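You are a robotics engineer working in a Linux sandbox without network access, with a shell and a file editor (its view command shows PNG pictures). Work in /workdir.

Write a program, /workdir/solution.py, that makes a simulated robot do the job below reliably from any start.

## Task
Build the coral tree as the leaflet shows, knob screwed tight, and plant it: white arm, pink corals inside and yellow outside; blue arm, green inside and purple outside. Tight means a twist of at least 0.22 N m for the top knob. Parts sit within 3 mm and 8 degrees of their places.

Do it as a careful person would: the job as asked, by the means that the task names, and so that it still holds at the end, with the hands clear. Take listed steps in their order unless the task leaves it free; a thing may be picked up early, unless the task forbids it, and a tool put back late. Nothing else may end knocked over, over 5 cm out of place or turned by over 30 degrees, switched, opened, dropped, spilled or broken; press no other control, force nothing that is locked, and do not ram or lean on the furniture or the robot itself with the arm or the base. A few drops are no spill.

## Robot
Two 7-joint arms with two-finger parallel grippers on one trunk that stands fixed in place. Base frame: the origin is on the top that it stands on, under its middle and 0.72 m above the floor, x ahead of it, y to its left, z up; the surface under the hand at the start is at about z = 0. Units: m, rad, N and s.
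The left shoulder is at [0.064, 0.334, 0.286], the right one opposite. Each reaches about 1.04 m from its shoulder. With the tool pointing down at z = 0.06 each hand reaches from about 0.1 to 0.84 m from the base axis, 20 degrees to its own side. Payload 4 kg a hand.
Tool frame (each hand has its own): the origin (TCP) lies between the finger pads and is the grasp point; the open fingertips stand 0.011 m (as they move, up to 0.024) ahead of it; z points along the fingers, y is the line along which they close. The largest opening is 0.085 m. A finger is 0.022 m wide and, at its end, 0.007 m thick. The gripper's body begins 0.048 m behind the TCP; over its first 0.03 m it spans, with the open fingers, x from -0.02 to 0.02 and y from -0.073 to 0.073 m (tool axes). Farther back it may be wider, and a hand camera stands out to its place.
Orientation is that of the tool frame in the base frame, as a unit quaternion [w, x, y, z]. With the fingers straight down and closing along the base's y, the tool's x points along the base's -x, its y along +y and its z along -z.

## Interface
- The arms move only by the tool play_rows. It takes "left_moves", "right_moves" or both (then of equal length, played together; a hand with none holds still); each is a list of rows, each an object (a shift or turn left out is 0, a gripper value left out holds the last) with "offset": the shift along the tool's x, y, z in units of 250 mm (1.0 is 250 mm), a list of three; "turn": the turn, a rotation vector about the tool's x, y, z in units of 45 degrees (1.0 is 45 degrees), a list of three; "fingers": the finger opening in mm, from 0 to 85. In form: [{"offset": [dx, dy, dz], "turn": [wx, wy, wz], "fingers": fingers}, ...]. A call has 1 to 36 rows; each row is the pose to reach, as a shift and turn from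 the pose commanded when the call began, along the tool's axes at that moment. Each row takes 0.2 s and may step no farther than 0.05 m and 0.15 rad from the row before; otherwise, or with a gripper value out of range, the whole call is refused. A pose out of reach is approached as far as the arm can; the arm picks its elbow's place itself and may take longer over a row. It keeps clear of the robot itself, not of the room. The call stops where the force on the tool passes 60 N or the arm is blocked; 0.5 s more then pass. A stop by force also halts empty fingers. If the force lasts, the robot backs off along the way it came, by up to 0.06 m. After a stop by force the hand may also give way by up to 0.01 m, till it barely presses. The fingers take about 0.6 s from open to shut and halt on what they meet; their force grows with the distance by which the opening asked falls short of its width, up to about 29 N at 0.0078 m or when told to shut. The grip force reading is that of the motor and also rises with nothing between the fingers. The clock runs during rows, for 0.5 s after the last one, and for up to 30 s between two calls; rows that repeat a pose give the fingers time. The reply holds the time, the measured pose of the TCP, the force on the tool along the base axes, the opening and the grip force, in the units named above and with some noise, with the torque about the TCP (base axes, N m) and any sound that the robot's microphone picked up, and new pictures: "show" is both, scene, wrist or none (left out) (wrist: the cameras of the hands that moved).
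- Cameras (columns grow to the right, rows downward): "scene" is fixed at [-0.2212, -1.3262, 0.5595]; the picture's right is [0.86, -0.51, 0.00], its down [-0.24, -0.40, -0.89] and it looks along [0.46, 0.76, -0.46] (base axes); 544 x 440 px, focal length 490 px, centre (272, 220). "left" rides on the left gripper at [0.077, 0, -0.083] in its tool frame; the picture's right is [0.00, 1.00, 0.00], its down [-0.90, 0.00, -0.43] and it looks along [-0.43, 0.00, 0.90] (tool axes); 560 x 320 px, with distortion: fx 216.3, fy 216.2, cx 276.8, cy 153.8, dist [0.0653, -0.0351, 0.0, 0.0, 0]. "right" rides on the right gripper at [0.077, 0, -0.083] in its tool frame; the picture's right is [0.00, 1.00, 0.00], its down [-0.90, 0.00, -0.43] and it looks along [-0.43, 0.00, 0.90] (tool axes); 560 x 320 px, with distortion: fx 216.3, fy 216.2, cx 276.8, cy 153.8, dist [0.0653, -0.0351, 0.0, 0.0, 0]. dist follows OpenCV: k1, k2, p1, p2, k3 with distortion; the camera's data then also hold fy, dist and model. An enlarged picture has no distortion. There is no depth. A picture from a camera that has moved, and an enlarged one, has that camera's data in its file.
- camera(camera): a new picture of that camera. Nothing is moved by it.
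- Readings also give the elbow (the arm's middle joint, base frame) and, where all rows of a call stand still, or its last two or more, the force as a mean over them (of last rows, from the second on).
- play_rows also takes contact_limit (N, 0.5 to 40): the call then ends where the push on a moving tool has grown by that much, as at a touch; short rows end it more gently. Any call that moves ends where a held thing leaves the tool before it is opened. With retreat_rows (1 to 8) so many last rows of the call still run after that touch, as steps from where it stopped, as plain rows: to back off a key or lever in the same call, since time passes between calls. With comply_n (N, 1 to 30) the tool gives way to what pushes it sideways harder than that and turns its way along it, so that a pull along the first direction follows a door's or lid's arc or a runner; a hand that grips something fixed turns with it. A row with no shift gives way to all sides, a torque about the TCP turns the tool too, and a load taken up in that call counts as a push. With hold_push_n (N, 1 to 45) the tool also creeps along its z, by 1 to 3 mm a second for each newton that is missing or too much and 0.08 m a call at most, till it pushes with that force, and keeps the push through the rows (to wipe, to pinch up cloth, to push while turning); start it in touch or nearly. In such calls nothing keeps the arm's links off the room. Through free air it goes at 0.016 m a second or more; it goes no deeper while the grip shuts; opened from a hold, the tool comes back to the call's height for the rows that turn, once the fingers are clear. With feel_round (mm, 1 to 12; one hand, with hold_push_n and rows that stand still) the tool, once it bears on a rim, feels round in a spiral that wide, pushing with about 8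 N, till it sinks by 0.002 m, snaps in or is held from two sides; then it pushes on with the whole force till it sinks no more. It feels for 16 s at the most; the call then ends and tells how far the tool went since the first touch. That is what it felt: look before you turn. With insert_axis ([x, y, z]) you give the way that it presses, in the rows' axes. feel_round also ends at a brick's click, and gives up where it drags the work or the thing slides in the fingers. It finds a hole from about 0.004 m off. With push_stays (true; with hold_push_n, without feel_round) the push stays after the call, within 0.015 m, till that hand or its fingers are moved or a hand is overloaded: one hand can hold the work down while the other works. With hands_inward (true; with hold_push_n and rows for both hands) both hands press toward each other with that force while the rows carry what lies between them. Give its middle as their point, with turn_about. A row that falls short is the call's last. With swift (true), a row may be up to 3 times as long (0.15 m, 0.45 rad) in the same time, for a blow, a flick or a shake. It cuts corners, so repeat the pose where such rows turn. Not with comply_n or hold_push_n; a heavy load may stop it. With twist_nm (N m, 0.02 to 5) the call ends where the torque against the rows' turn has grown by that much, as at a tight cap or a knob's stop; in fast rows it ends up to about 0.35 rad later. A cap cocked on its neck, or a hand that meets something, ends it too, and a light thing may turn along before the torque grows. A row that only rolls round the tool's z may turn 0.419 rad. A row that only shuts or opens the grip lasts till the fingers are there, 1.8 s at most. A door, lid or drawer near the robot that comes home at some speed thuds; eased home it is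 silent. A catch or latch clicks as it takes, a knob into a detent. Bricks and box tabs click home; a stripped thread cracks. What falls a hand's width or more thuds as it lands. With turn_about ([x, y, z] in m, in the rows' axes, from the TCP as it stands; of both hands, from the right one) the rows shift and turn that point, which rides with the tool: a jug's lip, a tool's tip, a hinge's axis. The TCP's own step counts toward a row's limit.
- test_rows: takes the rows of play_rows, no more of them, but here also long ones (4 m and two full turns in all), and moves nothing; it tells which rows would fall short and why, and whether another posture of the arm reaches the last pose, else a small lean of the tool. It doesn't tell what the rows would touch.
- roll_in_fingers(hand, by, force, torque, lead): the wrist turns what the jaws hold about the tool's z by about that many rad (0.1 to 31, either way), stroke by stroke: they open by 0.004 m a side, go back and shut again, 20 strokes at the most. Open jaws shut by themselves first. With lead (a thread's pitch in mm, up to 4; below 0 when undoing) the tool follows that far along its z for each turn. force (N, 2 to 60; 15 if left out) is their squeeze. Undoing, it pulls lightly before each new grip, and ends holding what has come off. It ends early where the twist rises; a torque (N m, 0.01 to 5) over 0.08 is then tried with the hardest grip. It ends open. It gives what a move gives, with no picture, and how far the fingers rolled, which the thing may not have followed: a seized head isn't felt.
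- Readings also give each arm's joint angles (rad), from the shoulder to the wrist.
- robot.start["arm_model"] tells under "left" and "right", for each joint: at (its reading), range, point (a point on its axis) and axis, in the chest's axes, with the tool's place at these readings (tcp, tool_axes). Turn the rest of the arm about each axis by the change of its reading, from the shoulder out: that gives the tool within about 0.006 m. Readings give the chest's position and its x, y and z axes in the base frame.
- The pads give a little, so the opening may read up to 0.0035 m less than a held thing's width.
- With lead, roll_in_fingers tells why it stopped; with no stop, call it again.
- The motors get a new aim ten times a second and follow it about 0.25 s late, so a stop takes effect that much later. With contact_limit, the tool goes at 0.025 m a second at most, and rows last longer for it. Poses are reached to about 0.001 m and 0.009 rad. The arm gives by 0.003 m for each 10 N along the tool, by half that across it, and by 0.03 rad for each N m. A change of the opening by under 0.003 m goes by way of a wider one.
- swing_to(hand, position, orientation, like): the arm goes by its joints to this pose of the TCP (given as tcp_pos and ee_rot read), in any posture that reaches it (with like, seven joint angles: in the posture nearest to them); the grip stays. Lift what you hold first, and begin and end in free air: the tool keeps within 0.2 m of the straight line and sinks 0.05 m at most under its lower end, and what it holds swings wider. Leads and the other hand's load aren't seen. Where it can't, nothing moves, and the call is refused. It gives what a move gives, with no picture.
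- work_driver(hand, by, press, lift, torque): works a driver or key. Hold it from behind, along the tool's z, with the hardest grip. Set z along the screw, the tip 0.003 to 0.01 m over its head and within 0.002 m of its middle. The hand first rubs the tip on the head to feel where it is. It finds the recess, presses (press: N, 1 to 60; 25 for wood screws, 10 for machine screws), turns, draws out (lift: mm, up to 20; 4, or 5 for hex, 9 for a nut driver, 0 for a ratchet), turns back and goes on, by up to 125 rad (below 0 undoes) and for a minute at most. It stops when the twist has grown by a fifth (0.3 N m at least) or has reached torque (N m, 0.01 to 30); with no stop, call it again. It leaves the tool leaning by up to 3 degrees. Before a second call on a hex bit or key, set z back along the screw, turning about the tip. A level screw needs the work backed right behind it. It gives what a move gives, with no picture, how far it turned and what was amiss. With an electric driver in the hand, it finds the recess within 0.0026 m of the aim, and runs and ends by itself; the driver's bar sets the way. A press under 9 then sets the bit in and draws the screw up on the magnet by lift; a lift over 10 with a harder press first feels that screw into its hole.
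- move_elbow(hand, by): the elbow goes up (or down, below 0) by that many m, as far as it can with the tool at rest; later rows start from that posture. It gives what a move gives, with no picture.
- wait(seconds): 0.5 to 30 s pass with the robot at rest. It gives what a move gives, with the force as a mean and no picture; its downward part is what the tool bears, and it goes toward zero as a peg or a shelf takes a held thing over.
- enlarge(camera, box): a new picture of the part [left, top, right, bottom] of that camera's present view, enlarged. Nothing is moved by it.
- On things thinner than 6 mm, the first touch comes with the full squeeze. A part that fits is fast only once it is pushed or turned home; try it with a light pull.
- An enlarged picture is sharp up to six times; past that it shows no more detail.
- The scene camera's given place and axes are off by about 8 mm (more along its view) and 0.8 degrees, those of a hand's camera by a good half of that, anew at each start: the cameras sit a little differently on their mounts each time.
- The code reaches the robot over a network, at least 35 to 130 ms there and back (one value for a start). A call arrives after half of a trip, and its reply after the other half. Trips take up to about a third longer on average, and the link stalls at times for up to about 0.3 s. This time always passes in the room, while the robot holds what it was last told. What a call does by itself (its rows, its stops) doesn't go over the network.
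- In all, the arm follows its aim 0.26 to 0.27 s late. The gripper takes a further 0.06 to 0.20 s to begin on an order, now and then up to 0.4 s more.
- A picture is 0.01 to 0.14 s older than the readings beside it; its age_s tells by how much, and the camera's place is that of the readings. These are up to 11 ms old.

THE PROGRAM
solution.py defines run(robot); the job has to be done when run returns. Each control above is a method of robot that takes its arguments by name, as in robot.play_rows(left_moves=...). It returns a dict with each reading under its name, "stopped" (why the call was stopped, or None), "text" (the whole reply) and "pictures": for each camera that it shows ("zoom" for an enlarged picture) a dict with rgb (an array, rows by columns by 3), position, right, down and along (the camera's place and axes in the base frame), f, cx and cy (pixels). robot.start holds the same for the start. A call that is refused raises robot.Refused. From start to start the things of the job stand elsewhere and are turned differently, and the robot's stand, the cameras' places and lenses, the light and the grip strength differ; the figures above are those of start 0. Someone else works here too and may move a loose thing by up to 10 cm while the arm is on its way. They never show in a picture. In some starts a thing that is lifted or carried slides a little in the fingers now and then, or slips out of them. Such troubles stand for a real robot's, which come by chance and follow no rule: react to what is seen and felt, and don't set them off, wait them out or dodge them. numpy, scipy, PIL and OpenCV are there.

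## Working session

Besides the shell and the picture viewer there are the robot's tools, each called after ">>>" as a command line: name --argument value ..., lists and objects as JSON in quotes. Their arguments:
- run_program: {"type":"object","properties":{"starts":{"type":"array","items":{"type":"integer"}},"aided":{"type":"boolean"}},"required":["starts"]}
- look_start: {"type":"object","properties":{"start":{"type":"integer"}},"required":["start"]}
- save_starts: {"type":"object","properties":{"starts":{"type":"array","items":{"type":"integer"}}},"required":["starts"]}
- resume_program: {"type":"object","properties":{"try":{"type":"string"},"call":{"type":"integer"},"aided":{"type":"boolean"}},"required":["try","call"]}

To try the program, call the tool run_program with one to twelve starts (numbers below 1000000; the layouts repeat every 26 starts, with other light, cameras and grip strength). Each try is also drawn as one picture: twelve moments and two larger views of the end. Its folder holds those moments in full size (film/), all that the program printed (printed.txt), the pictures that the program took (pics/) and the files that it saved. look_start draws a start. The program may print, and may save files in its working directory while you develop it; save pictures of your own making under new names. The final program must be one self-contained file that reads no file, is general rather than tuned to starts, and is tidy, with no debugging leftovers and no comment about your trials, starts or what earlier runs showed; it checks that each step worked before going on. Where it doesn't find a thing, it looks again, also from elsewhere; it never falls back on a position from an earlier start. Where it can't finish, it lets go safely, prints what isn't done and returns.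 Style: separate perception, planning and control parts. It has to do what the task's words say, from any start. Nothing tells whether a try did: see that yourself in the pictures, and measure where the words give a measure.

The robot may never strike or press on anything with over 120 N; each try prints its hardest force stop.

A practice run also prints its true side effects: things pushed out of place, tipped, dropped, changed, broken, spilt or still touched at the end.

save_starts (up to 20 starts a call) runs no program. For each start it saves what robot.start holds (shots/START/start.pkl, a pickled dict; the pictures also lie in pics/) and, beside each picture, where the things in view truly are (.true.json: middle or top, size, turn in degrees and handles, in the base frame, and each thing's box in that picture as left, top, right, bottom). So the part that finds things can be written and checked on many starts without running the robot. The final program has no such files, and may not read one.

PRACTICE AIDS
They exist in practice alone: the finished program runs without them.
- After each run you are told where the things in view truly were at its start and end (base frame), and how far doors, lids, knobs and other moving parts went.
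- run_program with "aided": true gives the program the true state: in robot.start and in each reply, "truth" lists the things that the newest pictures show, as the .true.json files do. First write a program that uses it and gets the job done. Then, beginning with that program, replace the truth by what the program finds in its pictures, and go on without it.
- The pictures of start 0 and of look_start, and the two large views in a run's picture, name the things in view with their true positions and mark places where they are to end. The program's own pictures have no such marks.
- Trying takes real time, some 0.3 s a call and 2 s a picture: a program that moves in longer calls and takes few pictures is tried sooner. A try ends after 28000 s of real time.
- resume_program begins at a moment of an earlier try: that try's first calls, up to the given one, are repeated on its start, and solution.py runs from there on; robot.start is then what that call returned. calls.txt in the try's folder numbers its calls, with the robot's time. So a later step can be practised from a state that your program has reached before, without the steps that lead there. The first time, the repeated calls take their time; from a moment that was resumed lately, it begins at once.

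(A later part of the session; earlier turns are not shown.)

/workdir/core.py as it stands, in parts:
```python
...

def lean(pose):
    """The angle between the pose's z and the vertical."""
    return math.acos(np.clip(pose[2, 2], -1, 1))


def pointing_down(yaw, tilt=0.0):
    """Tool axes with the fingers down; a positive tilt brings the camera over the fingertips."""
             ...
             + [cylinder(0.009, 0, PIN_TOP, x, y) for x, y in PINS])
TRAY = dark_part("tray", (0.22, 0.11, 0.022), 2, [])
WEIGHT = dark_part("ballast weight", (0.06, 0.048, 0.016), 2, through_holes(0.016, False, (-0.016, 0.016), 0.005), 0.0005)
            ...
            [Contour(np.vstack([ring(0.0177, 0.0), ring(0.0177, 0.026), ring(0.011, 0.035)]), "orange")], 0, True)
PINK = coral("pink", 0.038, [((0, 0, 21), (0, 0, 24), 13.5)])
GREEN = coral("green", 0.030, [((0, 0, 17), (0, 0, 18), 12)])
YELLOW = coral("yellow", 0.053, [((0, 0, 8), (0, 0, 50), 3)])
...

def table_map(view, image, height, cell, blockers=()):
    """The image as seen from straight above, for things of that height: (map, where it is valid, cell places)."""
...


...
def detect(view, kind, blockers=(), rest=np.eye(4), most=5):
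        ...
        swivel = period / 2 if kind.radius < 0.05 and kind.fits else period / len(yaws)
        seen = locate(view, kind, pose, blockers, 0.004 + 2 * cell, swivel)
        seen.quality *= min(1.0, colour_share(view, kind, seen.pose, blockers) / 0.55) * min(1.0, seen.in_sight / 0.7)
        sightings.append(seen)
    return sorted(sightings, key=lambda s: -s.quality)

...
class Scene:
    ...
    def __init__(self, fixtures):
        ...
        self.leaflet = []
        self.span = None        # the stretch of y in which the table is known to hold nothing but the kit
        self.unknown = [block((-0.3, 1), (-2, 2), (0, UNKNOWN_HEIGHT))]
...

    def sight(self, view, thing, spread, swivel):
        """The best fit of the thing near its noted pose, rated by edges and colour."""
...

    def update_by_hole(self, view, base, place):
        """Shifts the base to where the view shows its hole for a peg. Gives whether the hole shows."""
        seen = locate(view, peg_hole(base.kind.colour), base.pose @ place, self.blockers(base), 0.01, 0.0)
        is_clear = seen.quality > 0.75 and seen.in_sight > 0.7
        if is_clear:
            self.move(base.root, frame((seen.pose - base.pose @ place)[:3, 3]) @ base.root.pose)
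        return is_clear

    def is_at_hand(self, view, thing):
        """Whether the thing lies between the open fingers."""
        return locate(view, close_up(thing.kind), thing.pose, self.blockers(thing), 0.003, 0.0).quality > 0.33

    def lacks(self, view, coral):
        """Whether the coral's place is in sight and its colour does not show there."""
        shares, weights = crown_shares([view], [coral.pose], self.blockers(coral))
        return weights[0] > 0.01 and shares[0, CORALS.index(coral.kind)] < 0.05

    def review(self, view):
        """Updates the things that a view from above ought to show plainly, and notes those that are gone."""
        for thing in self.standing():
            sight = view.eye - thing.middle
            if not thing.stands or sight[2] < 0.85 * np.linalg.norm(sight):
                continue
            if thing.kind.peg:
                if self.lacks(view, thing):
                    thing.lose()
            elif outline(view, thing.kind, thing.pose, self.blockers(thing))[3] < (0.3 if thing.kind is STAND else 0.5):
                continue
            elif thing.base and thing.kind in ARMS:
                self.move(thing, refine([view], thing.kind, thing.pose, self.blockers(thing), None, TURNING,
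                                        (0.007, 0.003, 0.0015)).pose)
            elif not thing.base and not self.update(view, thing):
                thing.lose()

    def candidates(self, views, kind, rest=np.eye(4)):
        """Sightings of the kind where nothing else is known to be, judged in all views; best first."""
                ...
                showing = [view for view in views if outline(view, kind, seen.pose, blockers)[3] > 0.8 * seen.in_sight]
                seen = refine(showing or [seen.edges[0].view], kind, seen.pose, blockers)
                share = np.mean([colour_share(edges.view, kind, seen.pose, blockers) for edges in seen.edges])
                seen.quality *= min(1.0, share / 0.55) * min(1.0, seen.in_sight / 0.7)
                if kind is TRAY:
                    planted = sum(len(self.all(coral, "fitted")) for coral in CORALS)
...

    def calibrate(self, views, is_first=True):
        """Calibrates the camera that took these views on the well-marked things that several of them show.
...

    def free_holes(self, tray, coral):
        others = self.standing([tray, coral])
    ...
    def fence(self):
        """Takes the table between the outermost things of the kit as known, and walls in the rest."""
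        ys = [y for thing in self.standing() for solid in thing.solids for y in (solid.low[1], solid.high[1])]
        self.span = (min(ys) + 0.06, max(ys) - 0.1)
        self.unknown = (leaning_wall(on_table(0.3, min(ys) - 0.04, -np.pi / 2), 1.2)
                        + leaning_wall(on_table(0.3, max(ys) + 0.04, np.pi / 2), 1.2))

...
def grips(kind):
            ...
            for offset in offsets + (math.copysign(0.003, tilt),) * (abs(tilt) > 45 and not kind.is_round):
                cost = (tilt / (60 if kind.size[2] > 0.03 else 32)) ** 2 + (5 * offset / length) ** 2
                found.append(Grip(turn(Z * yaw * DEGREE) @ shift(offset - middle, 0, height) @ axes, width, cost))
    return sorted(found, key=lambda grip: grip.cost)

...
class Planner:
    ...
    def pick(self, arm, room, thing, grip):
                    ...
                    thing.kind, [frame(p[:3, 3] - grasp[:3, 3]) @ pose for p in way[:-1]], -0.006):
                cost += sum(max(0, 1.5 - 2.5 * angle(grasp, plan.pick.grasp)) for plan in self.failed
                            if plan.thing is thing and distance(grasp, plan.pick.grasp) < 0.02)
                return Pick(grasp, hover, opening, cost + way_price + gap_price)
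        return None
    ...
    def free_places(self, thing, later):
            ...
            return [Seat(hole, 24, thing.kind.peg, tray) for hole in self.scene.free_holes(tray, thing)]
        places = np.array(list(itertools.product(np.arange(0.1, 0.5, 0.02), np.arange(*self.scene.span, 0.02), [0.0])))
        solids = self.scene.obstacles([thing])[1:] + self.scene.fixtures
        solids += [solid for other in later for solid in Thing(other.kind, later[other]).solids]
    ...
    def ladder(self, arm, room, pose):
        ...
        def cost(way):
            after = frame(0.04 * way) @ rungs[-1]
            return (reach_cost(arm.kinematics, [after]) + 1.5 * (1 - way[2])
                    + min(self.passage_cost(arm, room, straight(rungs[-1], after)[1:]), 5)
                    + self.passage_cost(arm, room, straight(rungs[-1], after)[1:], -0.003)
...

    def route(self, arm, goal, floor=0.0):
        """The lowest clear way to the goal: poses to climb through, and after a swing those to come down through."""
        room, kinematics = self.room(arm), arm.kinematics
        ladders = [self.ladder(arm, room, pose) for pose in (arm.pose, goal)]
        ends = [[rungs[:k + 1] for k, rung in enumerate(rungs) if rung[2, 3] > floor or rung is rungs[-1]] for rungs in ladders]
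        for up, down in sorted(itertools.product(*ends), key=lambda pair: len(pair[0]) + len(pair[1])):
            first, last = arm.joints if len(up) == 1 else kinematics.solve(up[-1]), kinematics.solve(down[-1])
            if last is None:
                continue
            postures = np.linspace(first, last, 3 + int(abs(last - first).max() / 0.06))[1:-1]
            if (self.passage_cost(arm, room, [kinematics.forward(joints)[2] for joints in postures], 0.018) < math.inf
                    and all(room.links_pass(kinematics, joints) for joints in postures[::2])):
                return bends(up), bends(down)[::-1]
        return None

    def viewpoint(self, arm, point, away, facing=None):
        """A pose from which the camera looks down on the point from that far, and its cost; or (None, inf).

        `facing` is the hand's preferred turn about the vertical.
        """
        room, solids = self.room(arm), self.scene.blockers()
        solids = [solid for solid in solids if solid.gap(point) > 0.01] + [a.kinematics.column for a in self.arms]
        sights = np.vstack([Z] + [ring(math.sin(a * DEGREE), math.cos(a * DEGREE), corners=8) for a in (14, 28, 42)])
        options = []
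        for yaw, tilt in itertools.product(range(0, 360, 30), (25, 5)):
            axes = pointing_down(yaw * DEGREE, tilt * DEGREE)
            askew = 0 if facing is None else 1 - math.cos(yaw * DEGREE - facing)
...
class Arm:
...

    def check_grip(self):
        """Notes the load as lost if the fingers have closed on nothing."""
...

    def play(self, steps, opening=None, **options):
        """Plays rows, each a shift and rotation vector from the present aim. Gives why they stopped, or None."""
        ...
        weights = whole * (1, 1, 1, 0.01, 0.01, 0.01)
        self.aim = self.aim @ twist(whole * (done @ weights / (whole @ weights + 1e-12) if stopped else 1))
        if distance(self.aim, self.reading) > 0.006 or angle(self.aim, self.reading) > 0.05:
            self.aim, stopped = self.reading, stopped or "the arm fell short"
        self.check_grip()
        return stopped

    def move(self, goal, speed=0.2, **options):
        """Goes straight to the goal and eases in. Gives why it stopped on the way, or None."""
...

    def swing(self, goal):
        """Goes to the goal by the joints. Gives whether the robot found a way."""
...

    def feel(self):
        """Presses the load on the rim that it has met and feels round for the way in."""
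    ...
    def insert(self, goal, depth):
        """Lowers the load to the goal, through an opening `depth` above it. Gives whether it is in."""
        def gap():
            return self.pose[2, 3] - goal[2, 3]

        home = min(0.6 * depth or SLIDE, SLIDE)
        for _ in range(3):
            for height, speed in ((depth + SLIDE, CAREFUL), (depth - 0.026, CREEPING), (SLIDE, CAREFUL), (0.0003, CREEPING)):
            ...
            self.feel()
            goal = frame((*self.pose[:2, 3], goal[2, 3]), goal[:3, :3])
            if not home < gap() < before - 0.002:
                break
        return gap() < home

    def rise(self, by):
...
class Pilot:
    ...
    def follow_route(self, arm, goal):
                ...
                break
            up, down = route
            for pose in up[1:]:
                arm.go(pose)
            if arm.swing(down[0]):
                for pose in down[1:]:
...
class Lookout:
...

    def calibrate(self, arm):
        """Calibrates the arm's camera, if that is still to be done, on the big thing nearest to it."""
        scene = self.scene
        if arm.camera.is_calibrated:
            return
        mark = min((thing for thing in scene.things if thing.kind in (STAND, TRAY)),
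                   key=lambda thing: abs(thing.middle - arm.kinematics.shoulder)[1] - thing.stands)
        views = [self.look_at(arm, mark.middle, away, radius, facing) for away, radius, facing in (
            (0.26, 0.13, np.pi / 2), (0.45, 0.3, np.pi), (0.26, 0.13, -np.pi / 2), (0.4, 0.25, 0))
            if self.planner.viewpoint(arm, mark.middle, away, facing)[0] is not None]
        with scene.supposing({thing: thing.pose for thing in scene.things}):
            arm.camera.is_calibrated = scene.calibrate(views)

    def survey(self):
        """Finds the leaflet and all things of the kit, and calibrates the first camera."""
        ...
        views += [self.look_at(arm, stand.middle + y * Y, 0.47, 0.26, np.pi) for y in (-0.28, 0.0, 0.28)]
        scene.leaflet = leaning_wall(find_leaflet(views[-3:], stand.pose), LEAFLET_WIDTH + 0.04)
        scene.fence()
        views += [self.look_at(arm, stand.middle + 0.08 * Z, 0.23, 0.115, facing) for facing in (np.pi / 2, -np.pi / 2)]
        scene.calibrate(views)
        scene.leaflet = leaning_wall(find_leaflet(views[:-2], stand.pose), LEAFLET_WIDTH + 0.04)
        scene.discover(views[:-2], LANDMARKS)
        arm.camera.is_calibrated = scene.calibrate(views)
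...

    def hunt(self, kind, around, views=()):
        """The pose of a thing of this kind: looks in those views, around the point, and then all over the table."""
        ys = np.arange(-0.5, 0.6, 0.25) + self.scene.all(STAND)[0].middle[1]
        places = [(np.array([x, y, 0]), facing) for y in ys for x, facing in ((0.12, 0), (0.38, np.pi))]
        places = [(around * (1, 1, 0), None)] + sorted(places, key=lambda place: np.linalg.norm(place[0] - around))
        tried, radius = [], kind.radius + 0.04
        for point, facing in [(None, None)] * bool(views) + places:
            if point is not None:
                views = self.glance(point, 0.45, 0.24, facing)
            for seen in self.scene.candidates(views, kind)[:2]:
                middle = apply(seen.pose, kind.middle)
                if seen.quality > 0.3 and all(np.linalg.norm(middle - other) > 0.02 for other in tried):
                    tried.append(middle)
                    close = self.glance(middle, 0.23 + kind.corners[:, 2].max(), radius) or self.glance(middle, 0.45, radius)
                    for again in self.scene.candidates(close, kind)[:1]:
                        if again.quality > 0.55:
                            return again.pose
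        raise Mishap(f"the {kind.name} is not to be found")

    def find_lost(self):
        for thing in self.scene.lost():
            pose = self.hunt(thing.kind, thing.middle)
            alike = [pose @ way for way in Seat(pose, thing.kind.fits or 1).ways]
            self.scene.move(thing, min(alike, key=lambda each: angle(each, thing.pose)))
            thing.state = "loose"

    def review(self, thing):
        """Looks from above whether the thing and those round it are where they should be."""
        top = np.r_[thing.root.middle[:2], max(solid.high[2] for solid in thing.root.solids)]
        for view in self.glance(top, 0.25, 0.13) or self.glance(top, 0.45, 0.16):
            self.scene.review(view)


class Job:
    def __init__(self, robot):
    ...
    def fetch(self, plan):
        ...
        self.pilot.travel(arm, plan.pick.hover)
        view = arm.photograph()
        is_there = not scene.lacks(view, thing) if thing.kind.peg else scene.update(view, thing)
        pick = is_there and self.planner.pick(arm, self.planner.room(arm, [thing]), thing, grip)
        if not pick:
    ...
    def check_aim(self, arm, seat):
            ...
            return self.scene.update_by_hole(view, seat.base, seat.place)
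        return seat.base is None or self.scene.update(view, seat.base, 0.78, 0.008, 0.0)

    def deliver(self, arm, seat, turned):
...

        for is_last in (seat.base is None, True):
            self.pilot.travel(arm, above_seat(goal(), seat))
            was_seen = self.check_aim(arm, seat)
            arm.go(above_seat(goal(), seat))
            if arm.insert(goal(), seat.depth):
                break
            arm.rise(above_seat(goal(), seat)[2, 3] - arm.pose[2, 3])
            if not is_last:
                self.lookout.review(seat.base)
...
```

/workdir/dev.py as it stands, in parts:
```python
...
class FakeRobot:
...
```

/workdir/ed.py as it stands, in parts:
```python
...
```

```bash
cd /workdir && cat > t21.py <<'E'
from dev import *
D=[]; trays={}
H=np.array([h[:2,3] for h in TRAY_HOLES])
for run in RUNS():
    G,job=load(run); L=G['pics']; restore(job,G['events'][0][1]); tray=job.scene.all(TRAY)[0]
    T={(x['name'],tuple(np.round(x['centre'],2))):x for p in L if p['call']<=G['events'][0][0] for x in tr(p)}
    W=np.array([x['centre'] for x in T.values() if x['name'] in('pink coral','green coral')]); loc=apply(inverse(tray.pose),W)[:,:2]
    h=np.c_[np.array([H[np.linalg.norm(H-l,axis=1).argmin()] for l in loc]),np.zeros(len(W))]
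    x=least_squares(lambda x:(apply(tray.pose@on_table(*x),h)-W)[:,:2].ravel(),np.zeros(3)).x
    trays[run]=tray.pose@on_table(*x)
for run,i,job,v,t,T,close in hovers(CORALS):
    if v.camera is job.arms[1].camera: continue
    T=min((trays[run]@h for h in TRAY_HOLES),key=lambda h:distance(h,t.pose))
    v._images.clear(); D.append((run,i,v,t.kind.name,t.pose,T,job.scene.blockers(t)))
pickle.dump(D,open('tmp/corals.pkl','wb')); pickle.dump(trays,open('tmp/trays.pkl','wb'))
E
python t21.py; cat > t22.py <<'E'
from dev import *
D=pickle.load(open('tmp/corals.pkl','rb'))
def test(name,kind):
    R=[]
    for run,i,v,n,pose,T,bl in D:
        if n!=name: continue
        s=locate(v,kind,pose,bl,.005,0); ax=np.cross(v.tool[:3,1],-Z)
        R.append(((s.pose-T)[:3,3]@ax*1e3,(s.pose-T)[:3,3]@v.tool[:3,1]*1e3,s.quality,(pose-T)[:3,3]@ax*1e3))
    R=np.array(R); return 'x %.1f±%.1f max %.1f y %.1f±%.1f q %.2f min %.2f | prior %.1f max %.1f'%(R[:,0].mean(),R[:,0].std(),abs(R[:,0]).max(),R[:,1].mean(),R[:,1].std(),R[:,2].mean(),R[:,2].min(),R[:,3].std(),abs(R[:,3]).max())
if __name__=='__main__':
  for k in CORALS: print(k.name,test(k.name,k),'\n   disc only',test(k.name,coral(k.colour,.04,[])))
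  for r in (13,14.5,15.5):
    for z in (19,21,23): print('pink',r,z,test('pink coral',coral('pink',.04,[((0,0,z),(0,0,z+1),r)])))
  for r in (12,13):
    for z in (16,18,20): print('green',r,z,test('green coral',coral('green',.04,[((0,0,z),(0,0,z+1),r)])))
E
python t22.py
```

```text
pink coral x -0.5±1.1 max 2.8 y -0.4±1.8 q 0.43 min 0.29 | prior 1.4 max 3.9 
   disc only x -1.0±0.9 max 2.7 y -0.5±1.9 q 0.36 min 0.00 | prior 1.4 max 3.9
green coral x -0.4±1.1 max 2.6 y 0.1±1.3 q 0.53 min 0.30 | prior 1.8 max 2.9 
   disc only x -0.5±2.3 max 5.5 y 0.4±1.4 q 0.44 min 0.00 | prior 1.8 max 2.9
yellow coral x -1.8±2.6 max 11.7 y 0.1±1.0 q 0.48 min 0.29 | prior 1.5 max 3.5 
   disc only x -1.6±1.3 max 3.9 y -0.1±1.2 q 0.56 min 0.00 | prior 1.5 max 3.5
purple coral x -1.2±1.8 max 5.1 y 1.6±1.9 q 0.34 min 0.17 | prior 2.5 max 8.4 
   disc only x -0.8±1.7 max 4.0 y 1.4±1.8 q 0.46 min 0.08 | prior 2.5 max 8.4
pink 13 19 x -0.2±3.4 max 7.9 y 0.4±3.5 q 0.42 min 0.29 | prior 1.4 max 3.9
pink 13 21 x -2.0±2.0 max 5.4 y 0.2±2.9 q 0.42 min 0.34 | prior 1.4 max 3.9
pink 13 23 x -0.6±1.1 max 2.8 y -0.6±2.4 q 0.40 min 0.25 | prior 1.4 max 3.9
pink 14.5 19 x -2.5±1.7 max 5.4 y 0.3±1.1 q 0.48 min 0.31 | prior 1.4 max 3.9
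pink 14.5 21 x -1.0±1.0 max 3.7 y 0.1±0.8 q 0.49 min 0.22 | prior 1.4 max 3.9
pink 14.5 23 x 0.8±1.6 max 3.3 y 0.2±0.7 q 0.49 min 0.39 | prior 1.4 max 3.9
pink 15.5 19 x -1.8±2.0 max 8.1 y -0.1±1.6 q 0.51 min 0.25 | prior 1.4 max 3.9
pink 15.5 21 x -0.2±1.2 max 2.6 y 0.2±0.7 q 0.51 min 0.36 | prior 1.4 max 3.9
pink 15.5 23 x 1.2±2.5 max 5.2 y 0.3±1.0 q 0.47 min 0.24 | prior 1.4 max 3.9
green 12 16 x -1.0±1.2 max 4.0 y 0.1±1.3 q 0.51 min 0.27 | prior 1.8 max 2.9
green 12 18 x 0.1±1.4 max 3.3 y 0.1±1.4 q 0.54 min 0.32 | prior 1.8 max 2.9
green 12 20 x 1.3±2.3 max 7.9 y 0.2±1.4 q 0.51 min 0.29 | prior 1.8 max 2.9
green 13 16 x -0.5±1.1 max 2.6 y 0.1±1.3 q 0.59 min 0.33 | prior 1.8 max 2.9
green 13 18 x 0.3±1.8 max 6.0 y 0.1±1.4 q 0.56 min 0.29 | prior 1.8 max 2.9
green 13 20 x 0.9±2.8 max 10.6 y 0.1±1.4 q 0.51 min 0.25 | prior 1.8 max 2.9
```

```bash
cd /workdir && python - <<'E'
from ed import *
# geometry: lean is a development helper only
sub(1,'''def lean(pose):
    """The angle between the pose's z and the vertical."""
    return math.acos(np.clip(pose[2, 2], -1, 1))


''','')
sub('dev.py','class FakeRobot:','def lean(pose): return math.acos(np.clip(pose[2, 2], -1, 1))\nclass FakeRobot:')
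sub('logx.py','def _p(T):','def lean(pose): return math.acos(np.clip(pose[2, 2], -1, 1))\ndef _p(T):',
'''            r = f(**k); _Spy.n''','''            try: r = f(**k)
            except s._r.Refused as e: log("!! refused:", str(e)[:400]); raise
            _Spy.n''','("left", "right", "chest", "t:", "truth")','("left", "right", "chest", "t:", "truth", "hardest", "stops so")',
'"!! REFUSED " + _p(x[0])','"!! REFUSED %s" % x[0]',
'''def locate(view, kind, pose, blockers=(), *a, **k):
    seen = _locate(view, kind, pose, blockers, *a, **k)
    if _sys._getframe(1).f_code.co_name in ("sight", "locate_held", "update_by_hole", "is_at_hand"):
''','''def locate(view, kind, pose, blockers=(), *a, **k):
    seen = _locate(view, kind, pose, blockers, *a, **k)
    name = _sys._getframe(1).f_code.co_name
    if name in ("locate_held", "update_by_hole", "is_at_hand"): _seen(name, view, kind, pose, blockers, seen)
    return seen
_wrap(Scene, "sight", lambda s, r, a, k, t: _seen("sight%d" % len(a[0]), a[0][0], a[1].kind, a[1].pose, s.blockers(a[1]), r))
def _seen(name, view, kind, pose, blockers, seen):
''','kind.name, _sys._getframe(1).f_code.co_name, "q','kind.name, name, "q','''rotation_vector(d) / DEGREE)
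    return seen
''','''rotation_vector(d) / DEGREE)
''','crown_shares([a[0]], [a[1].pose], s.blockers(a[1]))','crown_shares(a[0], [a[1].pose], s.blockers(a[1]))')
sub(2,'TRAY = dark_part("tray", (0.22, 0.11, 0.022), 2, [])','TRAY = dark_part("tray", (0.22, 0.11, 0.022), 2, [], 0.0008)',
'[((0, 0, 21), (0, 0, 24), 13.5)]','[((0, 0, 21), (0, 0, 22), 15)]','[((0, 0, 17), (0, 0, 18), 12)]','[((0, 0, 16), (0, 0, 17), 13)]')

cut(4,'    def sight(self, view','    def update_by_hole','''    def sight(self, views, thing, spread=0.012, swivel=0.15):
        """The best fit of the thing at or near its noted pose, rated by edges and colour."""
        kind, blockers = thing.kind, self.blockers(thing)
        rough = search(views[0], kind, thing.pose, spread, turns_within(kind, swivel * bool(kind.fits)), blockers)
        there, near = (by_colour(refine(views, kind, pose, blockers), kind, blockers) for pose in (thing.pose, rough))
        return near if near.quality > there.quality + 0.1 else there

    def update(self, views, thing):
        """Corrects the thing's pose if it shows clearly. Gives whether it shows at all."""
        seen = self.sight(views, thing)
        if seen.quality > 0.6:
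            self.move(thing, seen.pose)
        return seen.quality > 0.42 and distance(seen.pose, thing.pose) < 0.003

    def follow(self, view, thing):
        """Leans the thing's pose toward what a glimpse of it shows. Gives False if the two disagree."""
        seen = self.sight([view], thing, 0.008, 0.0)
        agrees = seen.quality > 0.4 and distance(seen.pose, thing.pose) < 0.0025
        if agrees and seen.quality > 0.78:
            self.move(thing, thing.pose @ twist(0.4 * step_between(thing.pose, seen.pose)))
        return agrees or seen.in_sight < 0.2

''')
cut(4,'    def is_at_hand(','    def candidates(','''    def is_at_hand(self, view, thing):
        """Whether the thing lies between the open fingers, as far as the view can tell."""
        seen = locate(view, close_up(thing.kind), thing.pose, self.blockers(thing), 0.003, 0.0)
        return seen.quality > 0.3 or seen.in_sight < 0.25

    def lacks(self, views, coral):
        """Whether the coral's place is in sight and its colour does not show there."""
        shares, weights = crown_shares(views, [coral.pose], self.blockers(coral))
        return weights[0] > 0.01 and shares[0, CORALS.index(coral.kind)] < 0.05

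    def review(self, views):
        """Updates the things that views from above ought to show plainly, and notes those that are gone."""
        for thing in self.standing():
            blockers, least = self.blockers(thing), 0.3 if thing.kind is STAND else 0.5
            plain = [view for view in views if (view.eye - thing.middle)[2] > 0.85 * np.linalg.norm(view.eye - thing.middle)
                     and outline(view, thing.kind, thing.pose, blockers)[3] > least]
            if not (plain and thing.stands):
                continue
            if thing.kind.peg:
                if self.lacks(plain, thing):
                    thing.lose()
            elif thing.base and thing.kind in ARMS:
                self.move(thing, refine(plain, thing.kind, thing.pose, blockers, None, TURNING, (0.007, 0.003, 0.0015)).pose)
            elif not thing.base and not self.update(plain, thing):
                thing.lose()

''')
sub(4,'''                seen = refine(showing or [seen.edges[0].view], kind, seen.pose, blockers)
                share = np.mean([colour_share(edges.view, kind, seen.pose, blockers) for edges in seen.edges])
                seen.quality *= min(1.0, share / 0.55) * min(1.0, seen.in_sight / 0.7)
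''','''                seen = by_colour(refine(showing or [seen.edges[0].view], kind, seen.pose, blockers), kind, blockers)
                seen.quality *= min(1.0, seen.in_sight / 0.7)
''','''        ys = [y for thing in self.standing() for solid in thing.solids for y in (solid.low[1], solid.high[1])]
        self.span = (min(ys) + 0.06, max(ys) - 0.1)
''','''        ys = [y for thing in self.standing() for solid in thing.solids for y in (solid.low[1], solid.high[1])]
        ys += self.span
        self.span = (min(ys), max(ys))
''','self.span = None        # the','self.span = ()          # the',
'''    def free_holes(self''','''    def note_leaflet(self, views):
        """Walls in the leaflet, and all that lies farther back than its top edge."""
        foot = find_leaflet(views, self.all(STAND)[0].pose)
        behind = block((foot[0, 3] + 0.18, 2), (-2, 2), (0, UNKNOWN_HEIGHT + 0.03))
        self.leaflet = leaning_wall(foot, LEAFLET_WIDTH + 0.04) + [behind]

    def free_holes(self''')
sub(3,'''def table_map(''','''def by_colour(seen, kind, blockers):
    """The sighting, rated down if its colour is not that of the kind."""
    share = np.mean([colour_share(edges.view, kind, seen.pose, blockers) for edges in seen.edges])
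    return replace(seen, quality=seen.quality * min(1.0, share / 0.55))


def table_map(''','''        seen = locate(view, kind, pose, blockers, 0.004 + 2 * cell, swivel)
        seen.quality *= min(1.0, colour_share(view, kind, seen.pose, blockers) / 0.55) * min(1.0, seen.in_sight / 0.7)
''','''        seen = by_colour(locate(view, kind, pose, blockers, 0.004 + 2 * cell, swivel), kind, blockers)
        seen.quality *= min(1.0, seen.in_sight / 0.7)
''')

sub(5,'''        places = np.array(list(itertools.product(np.arange(0.1, 0.5, 0.02), np.arange(*self.scene.span, 0.02), [0.0])))
''','''        ys = np.arange(self.scene.span[0] + 0.06, self.scene.span[1] - 0.1, 0.02)
        places = np.array(list(itertools.product(np.arange(0.1, 0.5, 0.02), ys, [0.0])))
''','''                cost += sum(max(0, 1.5 - 2.5 * angle(grasp, plan.pick.grasp)) for plan in self.failed
                            if plan.thing is thing and distance(grasp, plan.pick.grasp) < 0.02)
''','''                cost += sum(max(0, 2.5 - 4 * angle(grasp, plan.pick.grasp @ turn(Z * by))) for by in (0, np.pi)
                            for plan in self.failed if plan.thing is thing and distance(grasp, plan.pick.grasp) < 0.02)
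''','''            return (reach_cost(arm.kinematics, [after]) + 1.5 * (1 - way[2])
''','''            joints = arm.kinematics.solve(after)
            if joints is None or not room.links_pass(arm.kinematics, joints):
                return math.inf
            return (arm.kinematics.strain(joints) + 1.5 * (1 - way[2])
''','''                cost = (tilt / (60 if kind.size[2] > 0.03 else 32)) ** 2 + (5 * offset / length) ** 2
''','''                cost = (tilt / (60 if kind.size[2] > 0.03 else 32)) ** 2 + (5 * offset / length) ** 2
                cost += 0.3 * (kind.peg and tilt > 0)       # the coral then hides its hole from the camera
''')
cut(5,'    def route(self','    def viewpoint(','''    def route(self, arm, goal, floor=0.0):
        """The lowest clear way to the goal, or None: poses to climb, postures to swing and poses to sink through."""
        room, kinematics = self.room(arm), arm.kinematics

        @lru_cache(None)
        def is_clear(first, last):
            postures = np.linspace(first, last, 3 + int(abs(np.subtract(last, first)).max() / 0.06))[1:-1]
            return (self.passage_cost(arm, room, [kinematics.forward(joints)[2] for joints in postures], 0.018) < math.inf
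                    and all(room.links_pass(kinematics, joints) for joints in postures[::2]))

        ladders = [self.ladder(arm, room, pose) for pose in (arm.pose, goal)]
        ends = [[rungs[:k + 1] for k, rung in enumerate(rungs) if rung[2, 3] > floor or rung is rungs[-1]] for rungs in ladders]
        pairs = sorted(itertools.product(*ends), key=lambda pair: len(pair[0]) + len(pair[1]))
        aloft = kinematics.solve(shift(0.38, kinematics.shoulder[1], 0.45) @ pointing_down(np.pi))
        for rolls, (up, down) in itertools.product(("on the way", "first", "last", "aloft"), pairs):
            first, last = arm.joints if len(up) == 1 else kinematics.solve(up[-1]), kinematics.solve(down[-1])
            if last is None:
                continue
            at = {"first": first, "last": last, "aloft": aloft}.get(rolls)
            between = [] if at is None else [(*at[:6], first[6]), (*at[:6], last[6])]
            postures = list(dict.fromkeys([tuple(first), *between, tuple(last)]))
            if all(is_clear(a, b) for a, b in zip(postures, postures[1:])):
                return bends(up), np.array(postures[1:]), bends(down)[::-1]
        return None

''')

cut(6,'    def check_grip(','    def play(','''    def check_grip(self, stopped):
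        """Notes the load as lost if the fingers close on nothing."""
        if self.load and (self.opening < self.load.kind.size[1] - 0.005 or "left the tool" in (stopped or "")):
            thing, self.load = self.load, None
            thing.lose()
            self.set_fingers(thing.kind.size[1] + RELEASE)
            raise Mishap(f"the {thing.kind.name} has slipped out of the fingers")

''')
sub(6,'''        self.aim = self.aim @ twist(whole * (done @ weights / (whole @ weights + 1e-12) if stopped else 1))
        if distance(self.aim, self.reading) > 0.006 or angle(self.aim, self.reading) > 0.05:
            self.aim, stopped = self.reading, stopped or "the arm fell short"
        self.check_grip()
''','''        self.aim = self.aim @ twist(whole * (done @ weights / (whole @ weights + 1e-12) if stopped else 1))
        if distance(self.aim, self.reading) > 0.006 or angle(self.aim, self.reading) > 0.05:
            stopped = stopped or "the arm fell short"
        if stopped and "on the row's line" not in stopped:
            self.aim = self.reading
        self.check_grip(stopped)
''')
cut(6,'    def swing(','    def feel(','''    def swing(self, posture):
        """Goes to that posture by the joints. Gives whether the robot found a way."""
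        aim = self.biased(self.kinematics.forward(posture)[2], -self.bias)
        quaternion = np.roll(Rotation.from_matrix(aim[:3, :3]).as_quat(), 1)
        try:
            stopped = self.read(self.robot.swing_to(hand=self.side, position=list(aim[:3, 3]), orientation=list(quaternion),
                                                    like=list(posture)))
        except self.robot.Refused:
            return False
        self.aim = self.reading if stopped else aim
        self.check_grip(stopped)
        if stopped:
            raise Mishap(stopped)
        return True

    def swing_in_stages(self, posture):
        """Like swing, but divides a swing that the robot will not make in one."""
        return self.swing(posture) or all(self.swing(stage) for stage in np.linspace(self.joints, posture, 4)[1:])

''')
sub(6,'''        """Lowers the load to the goal, through an opening `depth` above it. Gives whether it is in."""
''','''        """Lowers the load to the goal, through an opening `depth` above it.

        Gives whether it is in, and whether it had to feel its way, which may drag the work along.
        """
''','''        home = min(0.6 * depth or SLIDE, SLIDE)
''','''        home, has_felt = min(0.6 * depth or SLIDE, SLIDE), False
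''','''            goal = frame((*self.pose[:2, 3], goal[2, 3]), goal[:3, :3])
''','''            goal, has_felt = frame((*self.pose[:2, 3], goal[2, 3]), goal[:3, :3]), True
''','''        return gap() < home
''','''        return gap() < home, has_felt
''')
sub(7,'''            up, down = route
''','''            up, postures, down = route
''','if arm.swing(down[0]):','if all(arm.swing_in_stages(posture) for posture in postures):',
'''        scene.leaflet = leaning_wall(find_leaflet(views[-3:], stand.pose), LEAFLET_WIDTH + 0.04)
''','''        scene.note_leaflet(views[-3:])
''','''        scene.leaflet = leaning_wall(find_leaflet(views[:-2], stand.pose), LEAFLET_WIDTH + 0.04)
''','''        scene.note_leaflet(views[:-2])
''')
cut(7,'    def calibrate(','    def survey(','''    def calibrate(self, arm):
        """Calibrates the arm's camera, if that is still to be done, on the things that the other one has measured."""
        if arm.camera.is_calibrated:
            return
        near, far = sorted((thing.middle for thing in self.scene.things if thing.kind in (STAND, TRAY)),
                           key=lambda point: abs(point - arm.kinematics.shoulder)[1])
        shots = ((near, 0.26, 0.13, np.pi / 2), (near, 0.45, 0.3, np.pi), (near, 0.26, 0.13, -np.pi / 2),
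                 ((near + far) / 2, 0.42, 0.3, 0), (far, 0.36, 0.16, None))
        views = [self.look_at(arm, point, away, radius, facing) for point, away, radius, facing in shots
                 if self.planner.viewpoint(arm, point, away, facing)[0] is not None]
        arm.camera.is_calibrated = self.scene.calibrate(views, is_first=False)

''')
E
python build.py; cat > t19.py <<'E'
from dev import *
import core,collections
def stats(label):
    R=collections.defaultdict(list)
    for run,i,job,v,t,T,close in D:
        if T is None or close: continue
        t.kind=BYNAME[t.kind.name]
        s=job.sight([v],t); R[t.kind.name].append((np.linalg.norm((s.pose-T)[:2,3])*1e3,s.quality))
    for k,r in R.items():
        r=np.array(r); print(label,k,len(r),'err mean %.1f'%r[:,0].mean(),np.sort(r[:,0])[-3:],'q',np.sort(r[:,1])[:3])
import copy
D=[]
for run,i,job,v,t,T,close in hovers(KINDS):
    if close or v.camera is job.arms[1].camera: continue
    sc=copy.copy(job.scene); v._images.clear(); D.append((run,i,sc,v,t,T,close))
stats('now')
D=[d for d in D if d[4].kind is SHORT_COLLAR]
G,job=load('020_start4')
def hunt(): print([[round(c.quality,2) for c in (lambda v:job.scene.candidates([v],SHORT_COLLAR))(scene_at(G,job,i))] for i in (25,26,27,32,34,35)])
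hunt()
SHORT_COLLAR.contours[1].cues='dark white'; stats('two-sided hole'); hunt()
E
python t19.py
```

```text
unused: follow
now ballast weight 19 err mean 0.5 [0.82 1.07 1.22] q [0.72 0.86 0.87]
now white arm 9 err mean 0.6 [0.75 0.8  1.6 ] q [0.94 0.94 0.95]
now long collar 25 err mean 0.7 [1.18 1.35 1.43] q [0.65 0.74 0.8 ]
now blue arm 8 err mean 0.9 [1.18 1.24 1.51] q [0.89 0.91 0.93]
now short collar 8 err mean 0.5 [0.64 0.81 1.34] q [0.61 0.81 0.83]
now number tag 6 err mean 0.7 [0.85 0.91 0.93] q [0.92 0.95 0.95]
[[0.7], [0.47], [0.72, 0.33], [np.float64(0.3)], [0.76, 0.26], [0.62, np.float64(0.28)]]
two-sided hole short collar 8 err mean 0.5 [0.64 0.81 1.34] q [0.61 0.81 0.83]
[[0.7], [0.5], [0.72, np.float64(0.44), 0.37], [0.35, 0.3], [0.76, 0.39, 0.3], [np.float64(0.64), np.float64(0.3), np.float64(0.25)]]
```

```bash
cd /workdir && python - <<'E'
from ed import *
cut(7,'    def hunt(','class Job:','''    def hunt(self, kind, around, views=()):
        """The pose of a thing of this kind: looks in those views, around the point, and then all over the table."""
        ys = np.arange(-0.5, 0.6, 0.25) + self.scene.all(STAND)[0].middle[1]
        places = [(np.array([x, y, 0]), facing) for y in ys for x, facing in ((0.12, 0), (0.38, np.pi))]
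        places = [(around * (1, 1, 0), None)] + sorted(places, key=lambda place: np.linalg.norm(place[0] - around))
        tried = []
        for point, facing in [(None, None)] * bool(views) + places:
            if point is not None:
                views = self.glance(point, 0.45, 0.24, facing)
            for seen in self.scene.candidates(views, kind)[:2]:
                middle = apply(seen.pose, kind.middle)
                if seen.quality > 0.3 and all(np.linalg.norm(middle - other) > 0.02 for other in tried):
                    tried.append(middle)
                    close = self.inspect(middle + Z * kind.corners[:, 2].max() / 2, kind.radius + 0.04)
                    for again in self.scene.candidates(close, kind)[:1]:
                        if again.quality > (0.42 if seen.quality > 0.55 else 0.55):
                            return again.pose
        raise Mishap(f"the {kind.name} is not to be found")

    def find_lost(self):
        for thing in self.scene.lost():
            pose = self.hunt(thing.kind, thing.middle)
            alike = [pose @ way for way in Seat(pose, thing.kind.fits or 1).ways]
            self.scene.move(thing, min(alike, key=lambda each: angle(each, thing.pose)))
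            thing.state = "loose"
            self.scene.fence()

    def review(self, thing):
        """Looks from above whether the thing and those round it are where they should be."""
        top = np.r_[thing.root.middle[:2], max(solid.high[2] for solid in thing.root.solids)]
        self.scene.review(self.inspect(top, 0.13))


''')
sub(7,'''    def calibrate(self''','''    def inspect(self, point, radius):
        """Close views from above, if it can be done with the hand turned both ways, so that errors cancel."""
        for away in (0.25, 0.45):
            for view in self.glance(point, away, radius):
                return [view] + self.glance(point, away, radius, math.atan2(view.tool[1, 0], view.tool[0, 0]))
        return []

    def calibrate(self''','''        view = arm.photograph()
        is_there = not scene.lacks(view, thing) if thing.kind.peg else scene.update(view, thing)
''','''        views = [arm.photograph()]
        is_there = not scene.lacks(views, thing) if thing.kind.peg else scene.update(views, thing)
''','self.scene.update(view, seat.base, 0.78, 0.008, 0.0)','self.scene.follow(view, seat.base)')
cut(7,'        for is_last in (seat.base is None, True):','        thing.pose, thing.base, arm.load =','''        for is_last in (seat.base is None, True):
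            self.pilot.travel(arm, above_seat(goal(), seat))
            if self.check_aim(arm, seat) or is_last:
                arm.go(above_seat(goal(), seat))
                is_in, has_felt = arm.insert(goal(), seat.depth)
                if is_in:
                    break
                arm.rise(above_seat(goal(), seat)[2, 3] - arm.pose[2, 3])
            if not is_last:
                self.lookout.review(seat.base)
            if is_last or not seat.base.stands:
                raise Mishap(f"the {thing.kind.name} does not go into its place")
''')
sub(7,'if seat.base and not went_smoothly:','if seat.base and has_felt:')
sub(4,'''Gives whether the hole shows."""''','''Gives False if the hole is not there."""''','''        is_clear = seen.quality > 0.75 and seen.in_sight > 0.7
        if is_clear:
''','''        if seen.quality > 0.75 and seen.in_sight > 0.6:
''','        return is_clear\n','        return seen.quality > 0.6 or seen.in_sight < 0.6\n')
E
cat > dropx.py <<'E'
def _experiment(self):
    self.lookout.survey(); sc=self.scene; pl=self.planner; rng=np.random.default_rng(int(sc.things[1].pose[0,3]*1e6))
    self.lookout.review(sc.all(TRAY)[0])
    todo=[(t,'table') for k in (KNOB,LONG_COLLAR,SHORT_COLLAR,TAG) for t in sc.all(k)]
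    todo+=[(sc.all(k)[0],'table') for k in CORALS]+[(sc.all(k)[1],'hole' if n==0 else 'tray') for n,k in enumerate(CORALS)]
    for thing,where in todo:
        try:
            seats=pl.free_places(Thing(TAG,thing.pose),{}); pl.arms=self.arms
            plan=next(p for p in (pl.transfer(thing,Seat(shift(z=.03)@s.place,24)) for s in seats) if p)
            self.fetch(plan); arm=plan.arm; side=np.zeros(3)
            if where=='table':
                self.pilot.travel(arm,shift(z=.07)@plan.seat.pose@plan.turned@inverse(arm.in_hand))
            if where!='hole':
                a=rng.uniform(0,6.28); side=np.array([math.cos(a),math.sin(a),0])*(.012 if where=='table' else .004)
            start=arm.pose; arm.go(frame(-3*side*(where=='table'))@start); arm.load=None
            rot=rng.normal(size=3)*.03*(where!='hole')
            arm.play([np.r_[side@start[:3,:3],rot]*k for k in range(1,6)],arm.opening+.02)
            thing.lose(); log('FORCED',thing.kind.name,where)
            self.lookout.glance(thing.middle*(1,1,0),.45,.24)
            T=_Spy.last['truth']; T=T['things'] if isinstance(T,dict) else T
            t=min((x for x in T if x['name']==thing.kind.name),key=lambda x:np.linalg.norm(x['centre']-thing.middle*(1,1,0)),default=None)
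            log('TRUTH',t); c=np.array(t['centre']) if t else thing.middle*(1,1,0)
            self.lookout.inspect(c,.07)
            thing.pose=frame(c*(1,1,0)+Z*(.022 if where!='table' else 0)); thing.state='loose'
        except (Mishap,StopIteration) as e: log('!! skipped',thing.kind.name,repr(e))
Job.build=_experiment
E
python build.py logx.py dropx.py; sed -i 's/^Scene.update=/Scene.follow=Scene.update=/; s/^def swing(a,goal):/def swing(a,q):/; s/    q=a.kinematics.solve(goal); CLOCK\[0\]+=abs/    goal=a.kinematics.forward(q)[2]; CLOCK[0]+=abs/' mock.py; sed -i 's/^Scene.review=.*/Lookout.review=lambda *a:None/' mock.py; (python mock.py 0 3 8 13 19 > tmp/m1.txt & python mock.py 1 4 7 15 22 > tmp/m2.txt; wait); cat tmp/m?.txt | cut -c1-700
```

```text
Traceback (most recent call last):
  File "/workdir/mock.py", line 38, in <module>
    job=mock(n); OUT.clear(); CLOCK[0]=0; t=time.time()
  File "/workdir/mock.py", line 32, in mock
    for a in job.arms: swing(a,job.planner.parking_pose(a)); a.is_parked=a.side=='left'
                       ~~~~~^^^^^^^^^^^^^^^^^^^^^^^^^^^^^^^
  File "/workdir/mock.py", line 12, in swing
    goal=a.kinematics.forward(q)[2]; CLOCK[0]+=abs(q-a.joints).max()/.32+1; a.joints=q; _set(a,goal); return True
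         ~~~~~~~~~~~~~~~~~~~~^^^
  File "/workdir/core.py", line 359, in forward
    a = self.signs * joints
        ~~~~~~~~~~~^~~~~~~~
ValueError: operands could not be broadcast together with shapes (7,) (4,4) 
Traceback (most recent call last):
  File "/workdir/mock.py", line 38, in <module>
    job=mock(n); OUT.clear(); CLOCK[0]=0; t=time.time()
  File "/workdir/mock.py", line 32, in mock
    for a in job.arms: swing(a,job.planner.parking_pose(a)); a.is_parked=a.side=='left'
                       ~~~~~^^^^^^^^^^^^^^^^^^^^^^^^^^^^^^^
  File "/workdir/mock.py", line 12, in swing
    goal=a.kinematics.forward(q)[2]; CLOCK[0]+=abs(q-a.joints).max()/.32+1; a.joints=q; _set(a,goal); return True
         ~~~~~~~~~~~~~~~~~~~~^^^
  File "/workdir/core.py", line 359, in forward
    a = self.signs * joints
        ~~~~~~~~~~~^~~~~~~~
ValueError: operands could not be broadcast together with shapes (7,) (4,4) 
```

```bash
cd /workdir && python - <<'E'
from ed import *
sub('mock.py',"swing(a,job.planner.parking_pose(a));","swing(a,a.kinematics.solve(job.planner.parking_pose(a)));",
"    job.arms[0].camera.is_calibrated=True\n","""    job.arms[0].camera.is_calibrated=True; sc=job.scene; sc.span=(); sc.fence()
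    if len(sc.leaflet)==2: sc.leaflet.append(block(((sc.leaflet[1].pose@shift(-(1+.1595)/2))[0,3]+.18,2),(-2,2),(0,.33)))
""")
E
python - <<'E'
from dev import *
for run in RUNS():
    G,job=load(run); n=run.split('start')[1]
    if not glob.glob(f'scenes/{n}.pkl'): pickle.dump(G['events'][0][1],open(f'scenes/{n}.pkl','wb'))
E
ls scenes; (python mock.py 0 3 8 13 19 5 6 9 > tmp/m1.txt & python mock.py 1 4 7 15 22 10 11 12 14 > tmp/m2.txt; wait); cat tmp/m?.txt | awk '{n=gsub(/RELAY/,"RELAY"); print $1,$2,$3,$4,$5,"relays",n, (index($0,"FAIL")?substr($0,index($0,"FAIL")):"")}'
```

```text
0.pkl
1.pkl
10.pkl
11.pkl
12.pkl
13.pkl
14.pkl
15.pkl
19.pkl
22.pkl
3.pkl
4.pkl
5.pkl
6.pkl
7.pkl
8.pkl
9.pkl
0 cpu 28 sim 530 relays 2 
3 cpu 7 sim 527 relays 0 
8 cpu 135 sim 651 relays 5 
13 cpu 32 sim 579 relays 2 
19 cpu 39 sim 532 relays 2 
5 cpu 37 sim 520 relays 1 
6 cpu 11 sim 527 relays 1 
9 cpu 28 sim 568 relays 2 
1 cpu 15 sim 502 relays 1 
4 cpu 18 sim 538 relays 2 
7 cpu 57 sim 555 relays 3 
15 cpu 35 sim 541 relays 3 
22 cpu 30 sim 570 relays 2 
10 cpu 22 sim 509 relays 0 
11 cpu 31 sim 597 relays 3 
12 cpu 31 sim 583 relays 3 
14 cpu 13 sim 496 relays 0 
```

>>> run_program --starts '[0,3]' --aided true

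```text
start 0: the program ran to its end; ended at 2 s after 1 calls; force stops 0; side effects: none; picture: runs/021_start0/film.png
truly, at the start (base frame, m): ballast weight middle [0.162, -0.366, 0.008], turned -104.0 degrees; ballast weight middle [0.395, -0.311, 0.008], turned -84.0 degrees; long collar middle [0.105, -0.747, 0.025], turned -65.0 degrees; white arm middle [0.248, -0.917, 0.006], turned -6.0 degrees; long collar middle [0.161, -0.674, 0.025], turned -97.0 degrees; blue arm middle [0.273, -0.825, 0.006], turned 1.0 degrees; short collar middle [0.298, -0.75, 0.013], turned -85.0 degrees; number tag middle [0.337, -0.678, 0.004], turned -88.0 degrees; pink coral middle [0.186, -0.188, 0.033], turned -103.0 degrees; pink coral middle [0.304, -0.158, 0.033], turned -53.0 degrees; yellow coral middle [0.356, -0.171, 0.041], turned -103.0 degrees; yellow coral middle [0.238, -0.2, 0.041], turned -53.0 degrees; green coral middle [0.199, -0.133, 0.029], turned -103.0 degrees; green coral middle [0.291, -0.213, 0.029], turned -53.0 degrees; purple coral middle [0.251, -0.146, 0.037], turned -103.0 degrees; purple coral middle [0.343, -0.225, 0.037], turned -53.0 degrees
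truly, at the end (base frame, m): ballast weight middle [0.162, -0.366, 0.008], turned -104.0 degrees; ballast weight middle [0.395, -0.311, 0.008], turned -84.0 degrees; long collar middle [0.105, -0.747, 0.025], turned -65.0 degrees; white arm middle [0.248, -0.917, 0.006], turned -6.0 degrees; long collar middle [0.161, -0.674, 0.025], turned -97.0 degrees; blue arm middle [0.273, -0.825, 0.006], turned 1.0 degrees; short collar middle [0.298, -0.75, 0.013], turned -85.0 degrees; number tag middle [0.337, -0.678, 0.004], turned -88.0 degrees; pink coral middle [0.186, -0.188, 0.033], turned -103.0 degrees; pink coral middle [0.304, -0.158, 0.033], turned -53.0 degrees; yellow coral middle [0.356, -0.171, 0.041], turned -103.0 degrees; yellow coral middle [0.238, -0.2, 0.041], turned -53.0 degrees; green coral middle [0.199, -0.133, 0.029], turned -103.0 degrees; green coral middle [0.291, -0.213, 0.029], turned -53.0 degrees; purple coral middle [0.251, -0.146, 0.037], turned -103.0 degrees; purple coral middle [0.343, -0.225, 0.037], turned -53.0 degrees
t):
  File "solution.py", line 2090, in run
    _run(_Spy(robot))
    ~~~~^^^^^^^^^^^^^
  File "solution.py", line 1993, in run
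    job.build()
    ~~~~~~~~~^^
  File "solution.py", line 2099, in _experiment
    self.lookout.survey(); sc=self.scene; pl=self.planner; rng=np.random.default_rng(int(sc.things[1].pose[0,3]*1e6))
    ~~~~~~~~~~~~~~~~~~~^^
  File "solution.py", line 1794, in survey
    each.move(shift(z=UNKNOWN_HEIGHT + 0.08 - each.pose[2, 3]) @ each.pose)
    ~~~~~~~~~^^^^^^^^^^^^^^^^^^^^^^^^^^^^^^^^^^^^^^^^^^^^^^^^^^^^^^^^^^^^^^
  File "solution.py", line 1592, in move
    stopped = self.play([step * share for share in shares[:MOST_ROWS]], **options)
  File "solution.py", line 2014, in g
    r = f(self, *a, **k)
  File "solution.py", line 1583, in play
    self.check_grip(stopped)
    ~~~~~~~~~~~~~~~^^^^^^^^^
TypeError: _checked() takes 1 positional argument but 2 were given

sim 2 s, real 1 s, 1 calls, 0 pictures

start 3: the program ran to its end; ended at 1 s after 1 calls; force stops 0; side effects: none; picture: runs/021_start3/film.png
truly, at the start (base frame, m): ballast weight middle [0.108, 0.061, 0.008], turned -117.0 degrees; ballast weight middle [0.415, 0.061, 0.008], turned -117.0 degrees; long collar middle [0.146, -0.329, 0.025], turned -69.0 degrees; white arm middle [0.312, -0.529, 0.006], turned 11.0 degrees; long collar middle [0.131, -0.197, 0.025], turned -87.0 degrees; blue arm middle [0.321, -0.422, 0.006], turned 0.0 degrees; short collar middle [0.341, -0.318, 0.013], turned -67.0 degrees; number tag middle [0.403, -0.213, 0.004], turned -81.0 degrees; pink coral middle [0.287, 0.199, 0.033], turned -103.0 degrees; pink coral middle [0.405, 0.229, 0.033], turned -53.0 degrees; yellow coral middle [0.457, 0.216, 0.041], turned -103.0 degrees; yellow coral middle [0.339, 0.186, 0.041], turned -53.0 degrees; green coral middle [0.299, 0.254, 0.029],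 turned -103.0 degrees; green coral middle [0.392, 0.174, 0.029], turned -53.0 degrees; purple coral middle [0.352, 0.241, 0.037], turned -103.0 degrees; purple coral middle [0.445, 0.162, 0.037], turned -53.0 degrees
truly, at the end (base frame, m): ballast weight middle [0.108, 0.061, 0.008], turned -117.0 degrees; ballast weight middle [0.415, 0.061, 0.008], turned -117.0 degrees; long collar middle [0.146, -0.329, 0.025], turned -69.0 degrees; white arm middle [0.312, -0.529, 0.006], turned 11.0 degrees; long collar middle [0.131, -0.197, 0.025], turned -87.0 degrees; blue arm middle [0.321, -0.422, 0.006], turned 0.0 degrees; short collar middle [0.341, -0.318, 0.013], turned -67.0 degrees; number tag middle [0.403, -0.213, 0.004], turned -81.0 degrees; pink coral middle [0.287, 0.199, 0.033], turned -103.0 degrees; pink coral middle [0.405, 0.229, 0.033], turned -53.0 degrees; yellow coral middle [0.457, 0.216, 0.041], turned -103.0 degrees; yellow coral middle [0.339, 0.186, 0.041], turned -53.0 degrees; green coral middle [0.299, 0.254, 0.029], turned -103.0 degrees; green coral middle [0.392, 0.174, 0.029], turned -53.0 degrees; purple coral middle [0.352, 0.241, 0.037], turned -103.0 degrees; purple coral middle [0.445, 0.162, 0.037], turned -53.0 degrees
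t):
  File "solution.py", line 2090, in run
    _run(_Spy(robot))
    ~~~~^^^^^^^^^^^^^
  File "solution.py", line 1993, in run
    job.build()
    ~~~~~~~~~^^
  File "solution.py", line 2099, in _experiment
    self.lookout.survey(); sc=self.scene; pl=self.planner; rng=np.random.default_rng(int(sc.things[1].pose[0,3]*1e6))
    ~~~~~~~~~~~~~~~~~~~^^
  File "solution.py", line 1794, in survey
    each.move(shift(z=UNKNOWN_HEIGHT + 0.08 - each.pose[2, 3]) @ each.pose)
    ~~~~~~~~~^^^^^^^^^^^^^^^^^^^^^^^^^^^^^^^^^^^^^^^^^^^^^^^^^^^^^^^^^^^^^^
  File "solution.py", line 1592, in move
    stopped = self.play([step * share for share in shares[:MOST_ROWS]], **options)
  File "solution.py", line 2014, in g
    r = f(self, *a, **k)
  File "solution.py", line 1583, in play
    self.check_grip(stopped)
    ~~~~~~~~~~~~~~~^^^^^^^^^
TypeError: _checked() takes 1 positional argument but 2 were given

sim 1 s, real 1 s, 1 calls, 0 pictures
```

```bash
cd /workdir && rm -rf runs/021_*/log.pkl && python - <<'E'
from ed import *
sub('logx.py','def _checked(a):','def _checked(a, stopped):','_check(a)\n','_check(a, stopped)\n')
E
python build.py logx.py dropx.py
```

```text
(no output)
```

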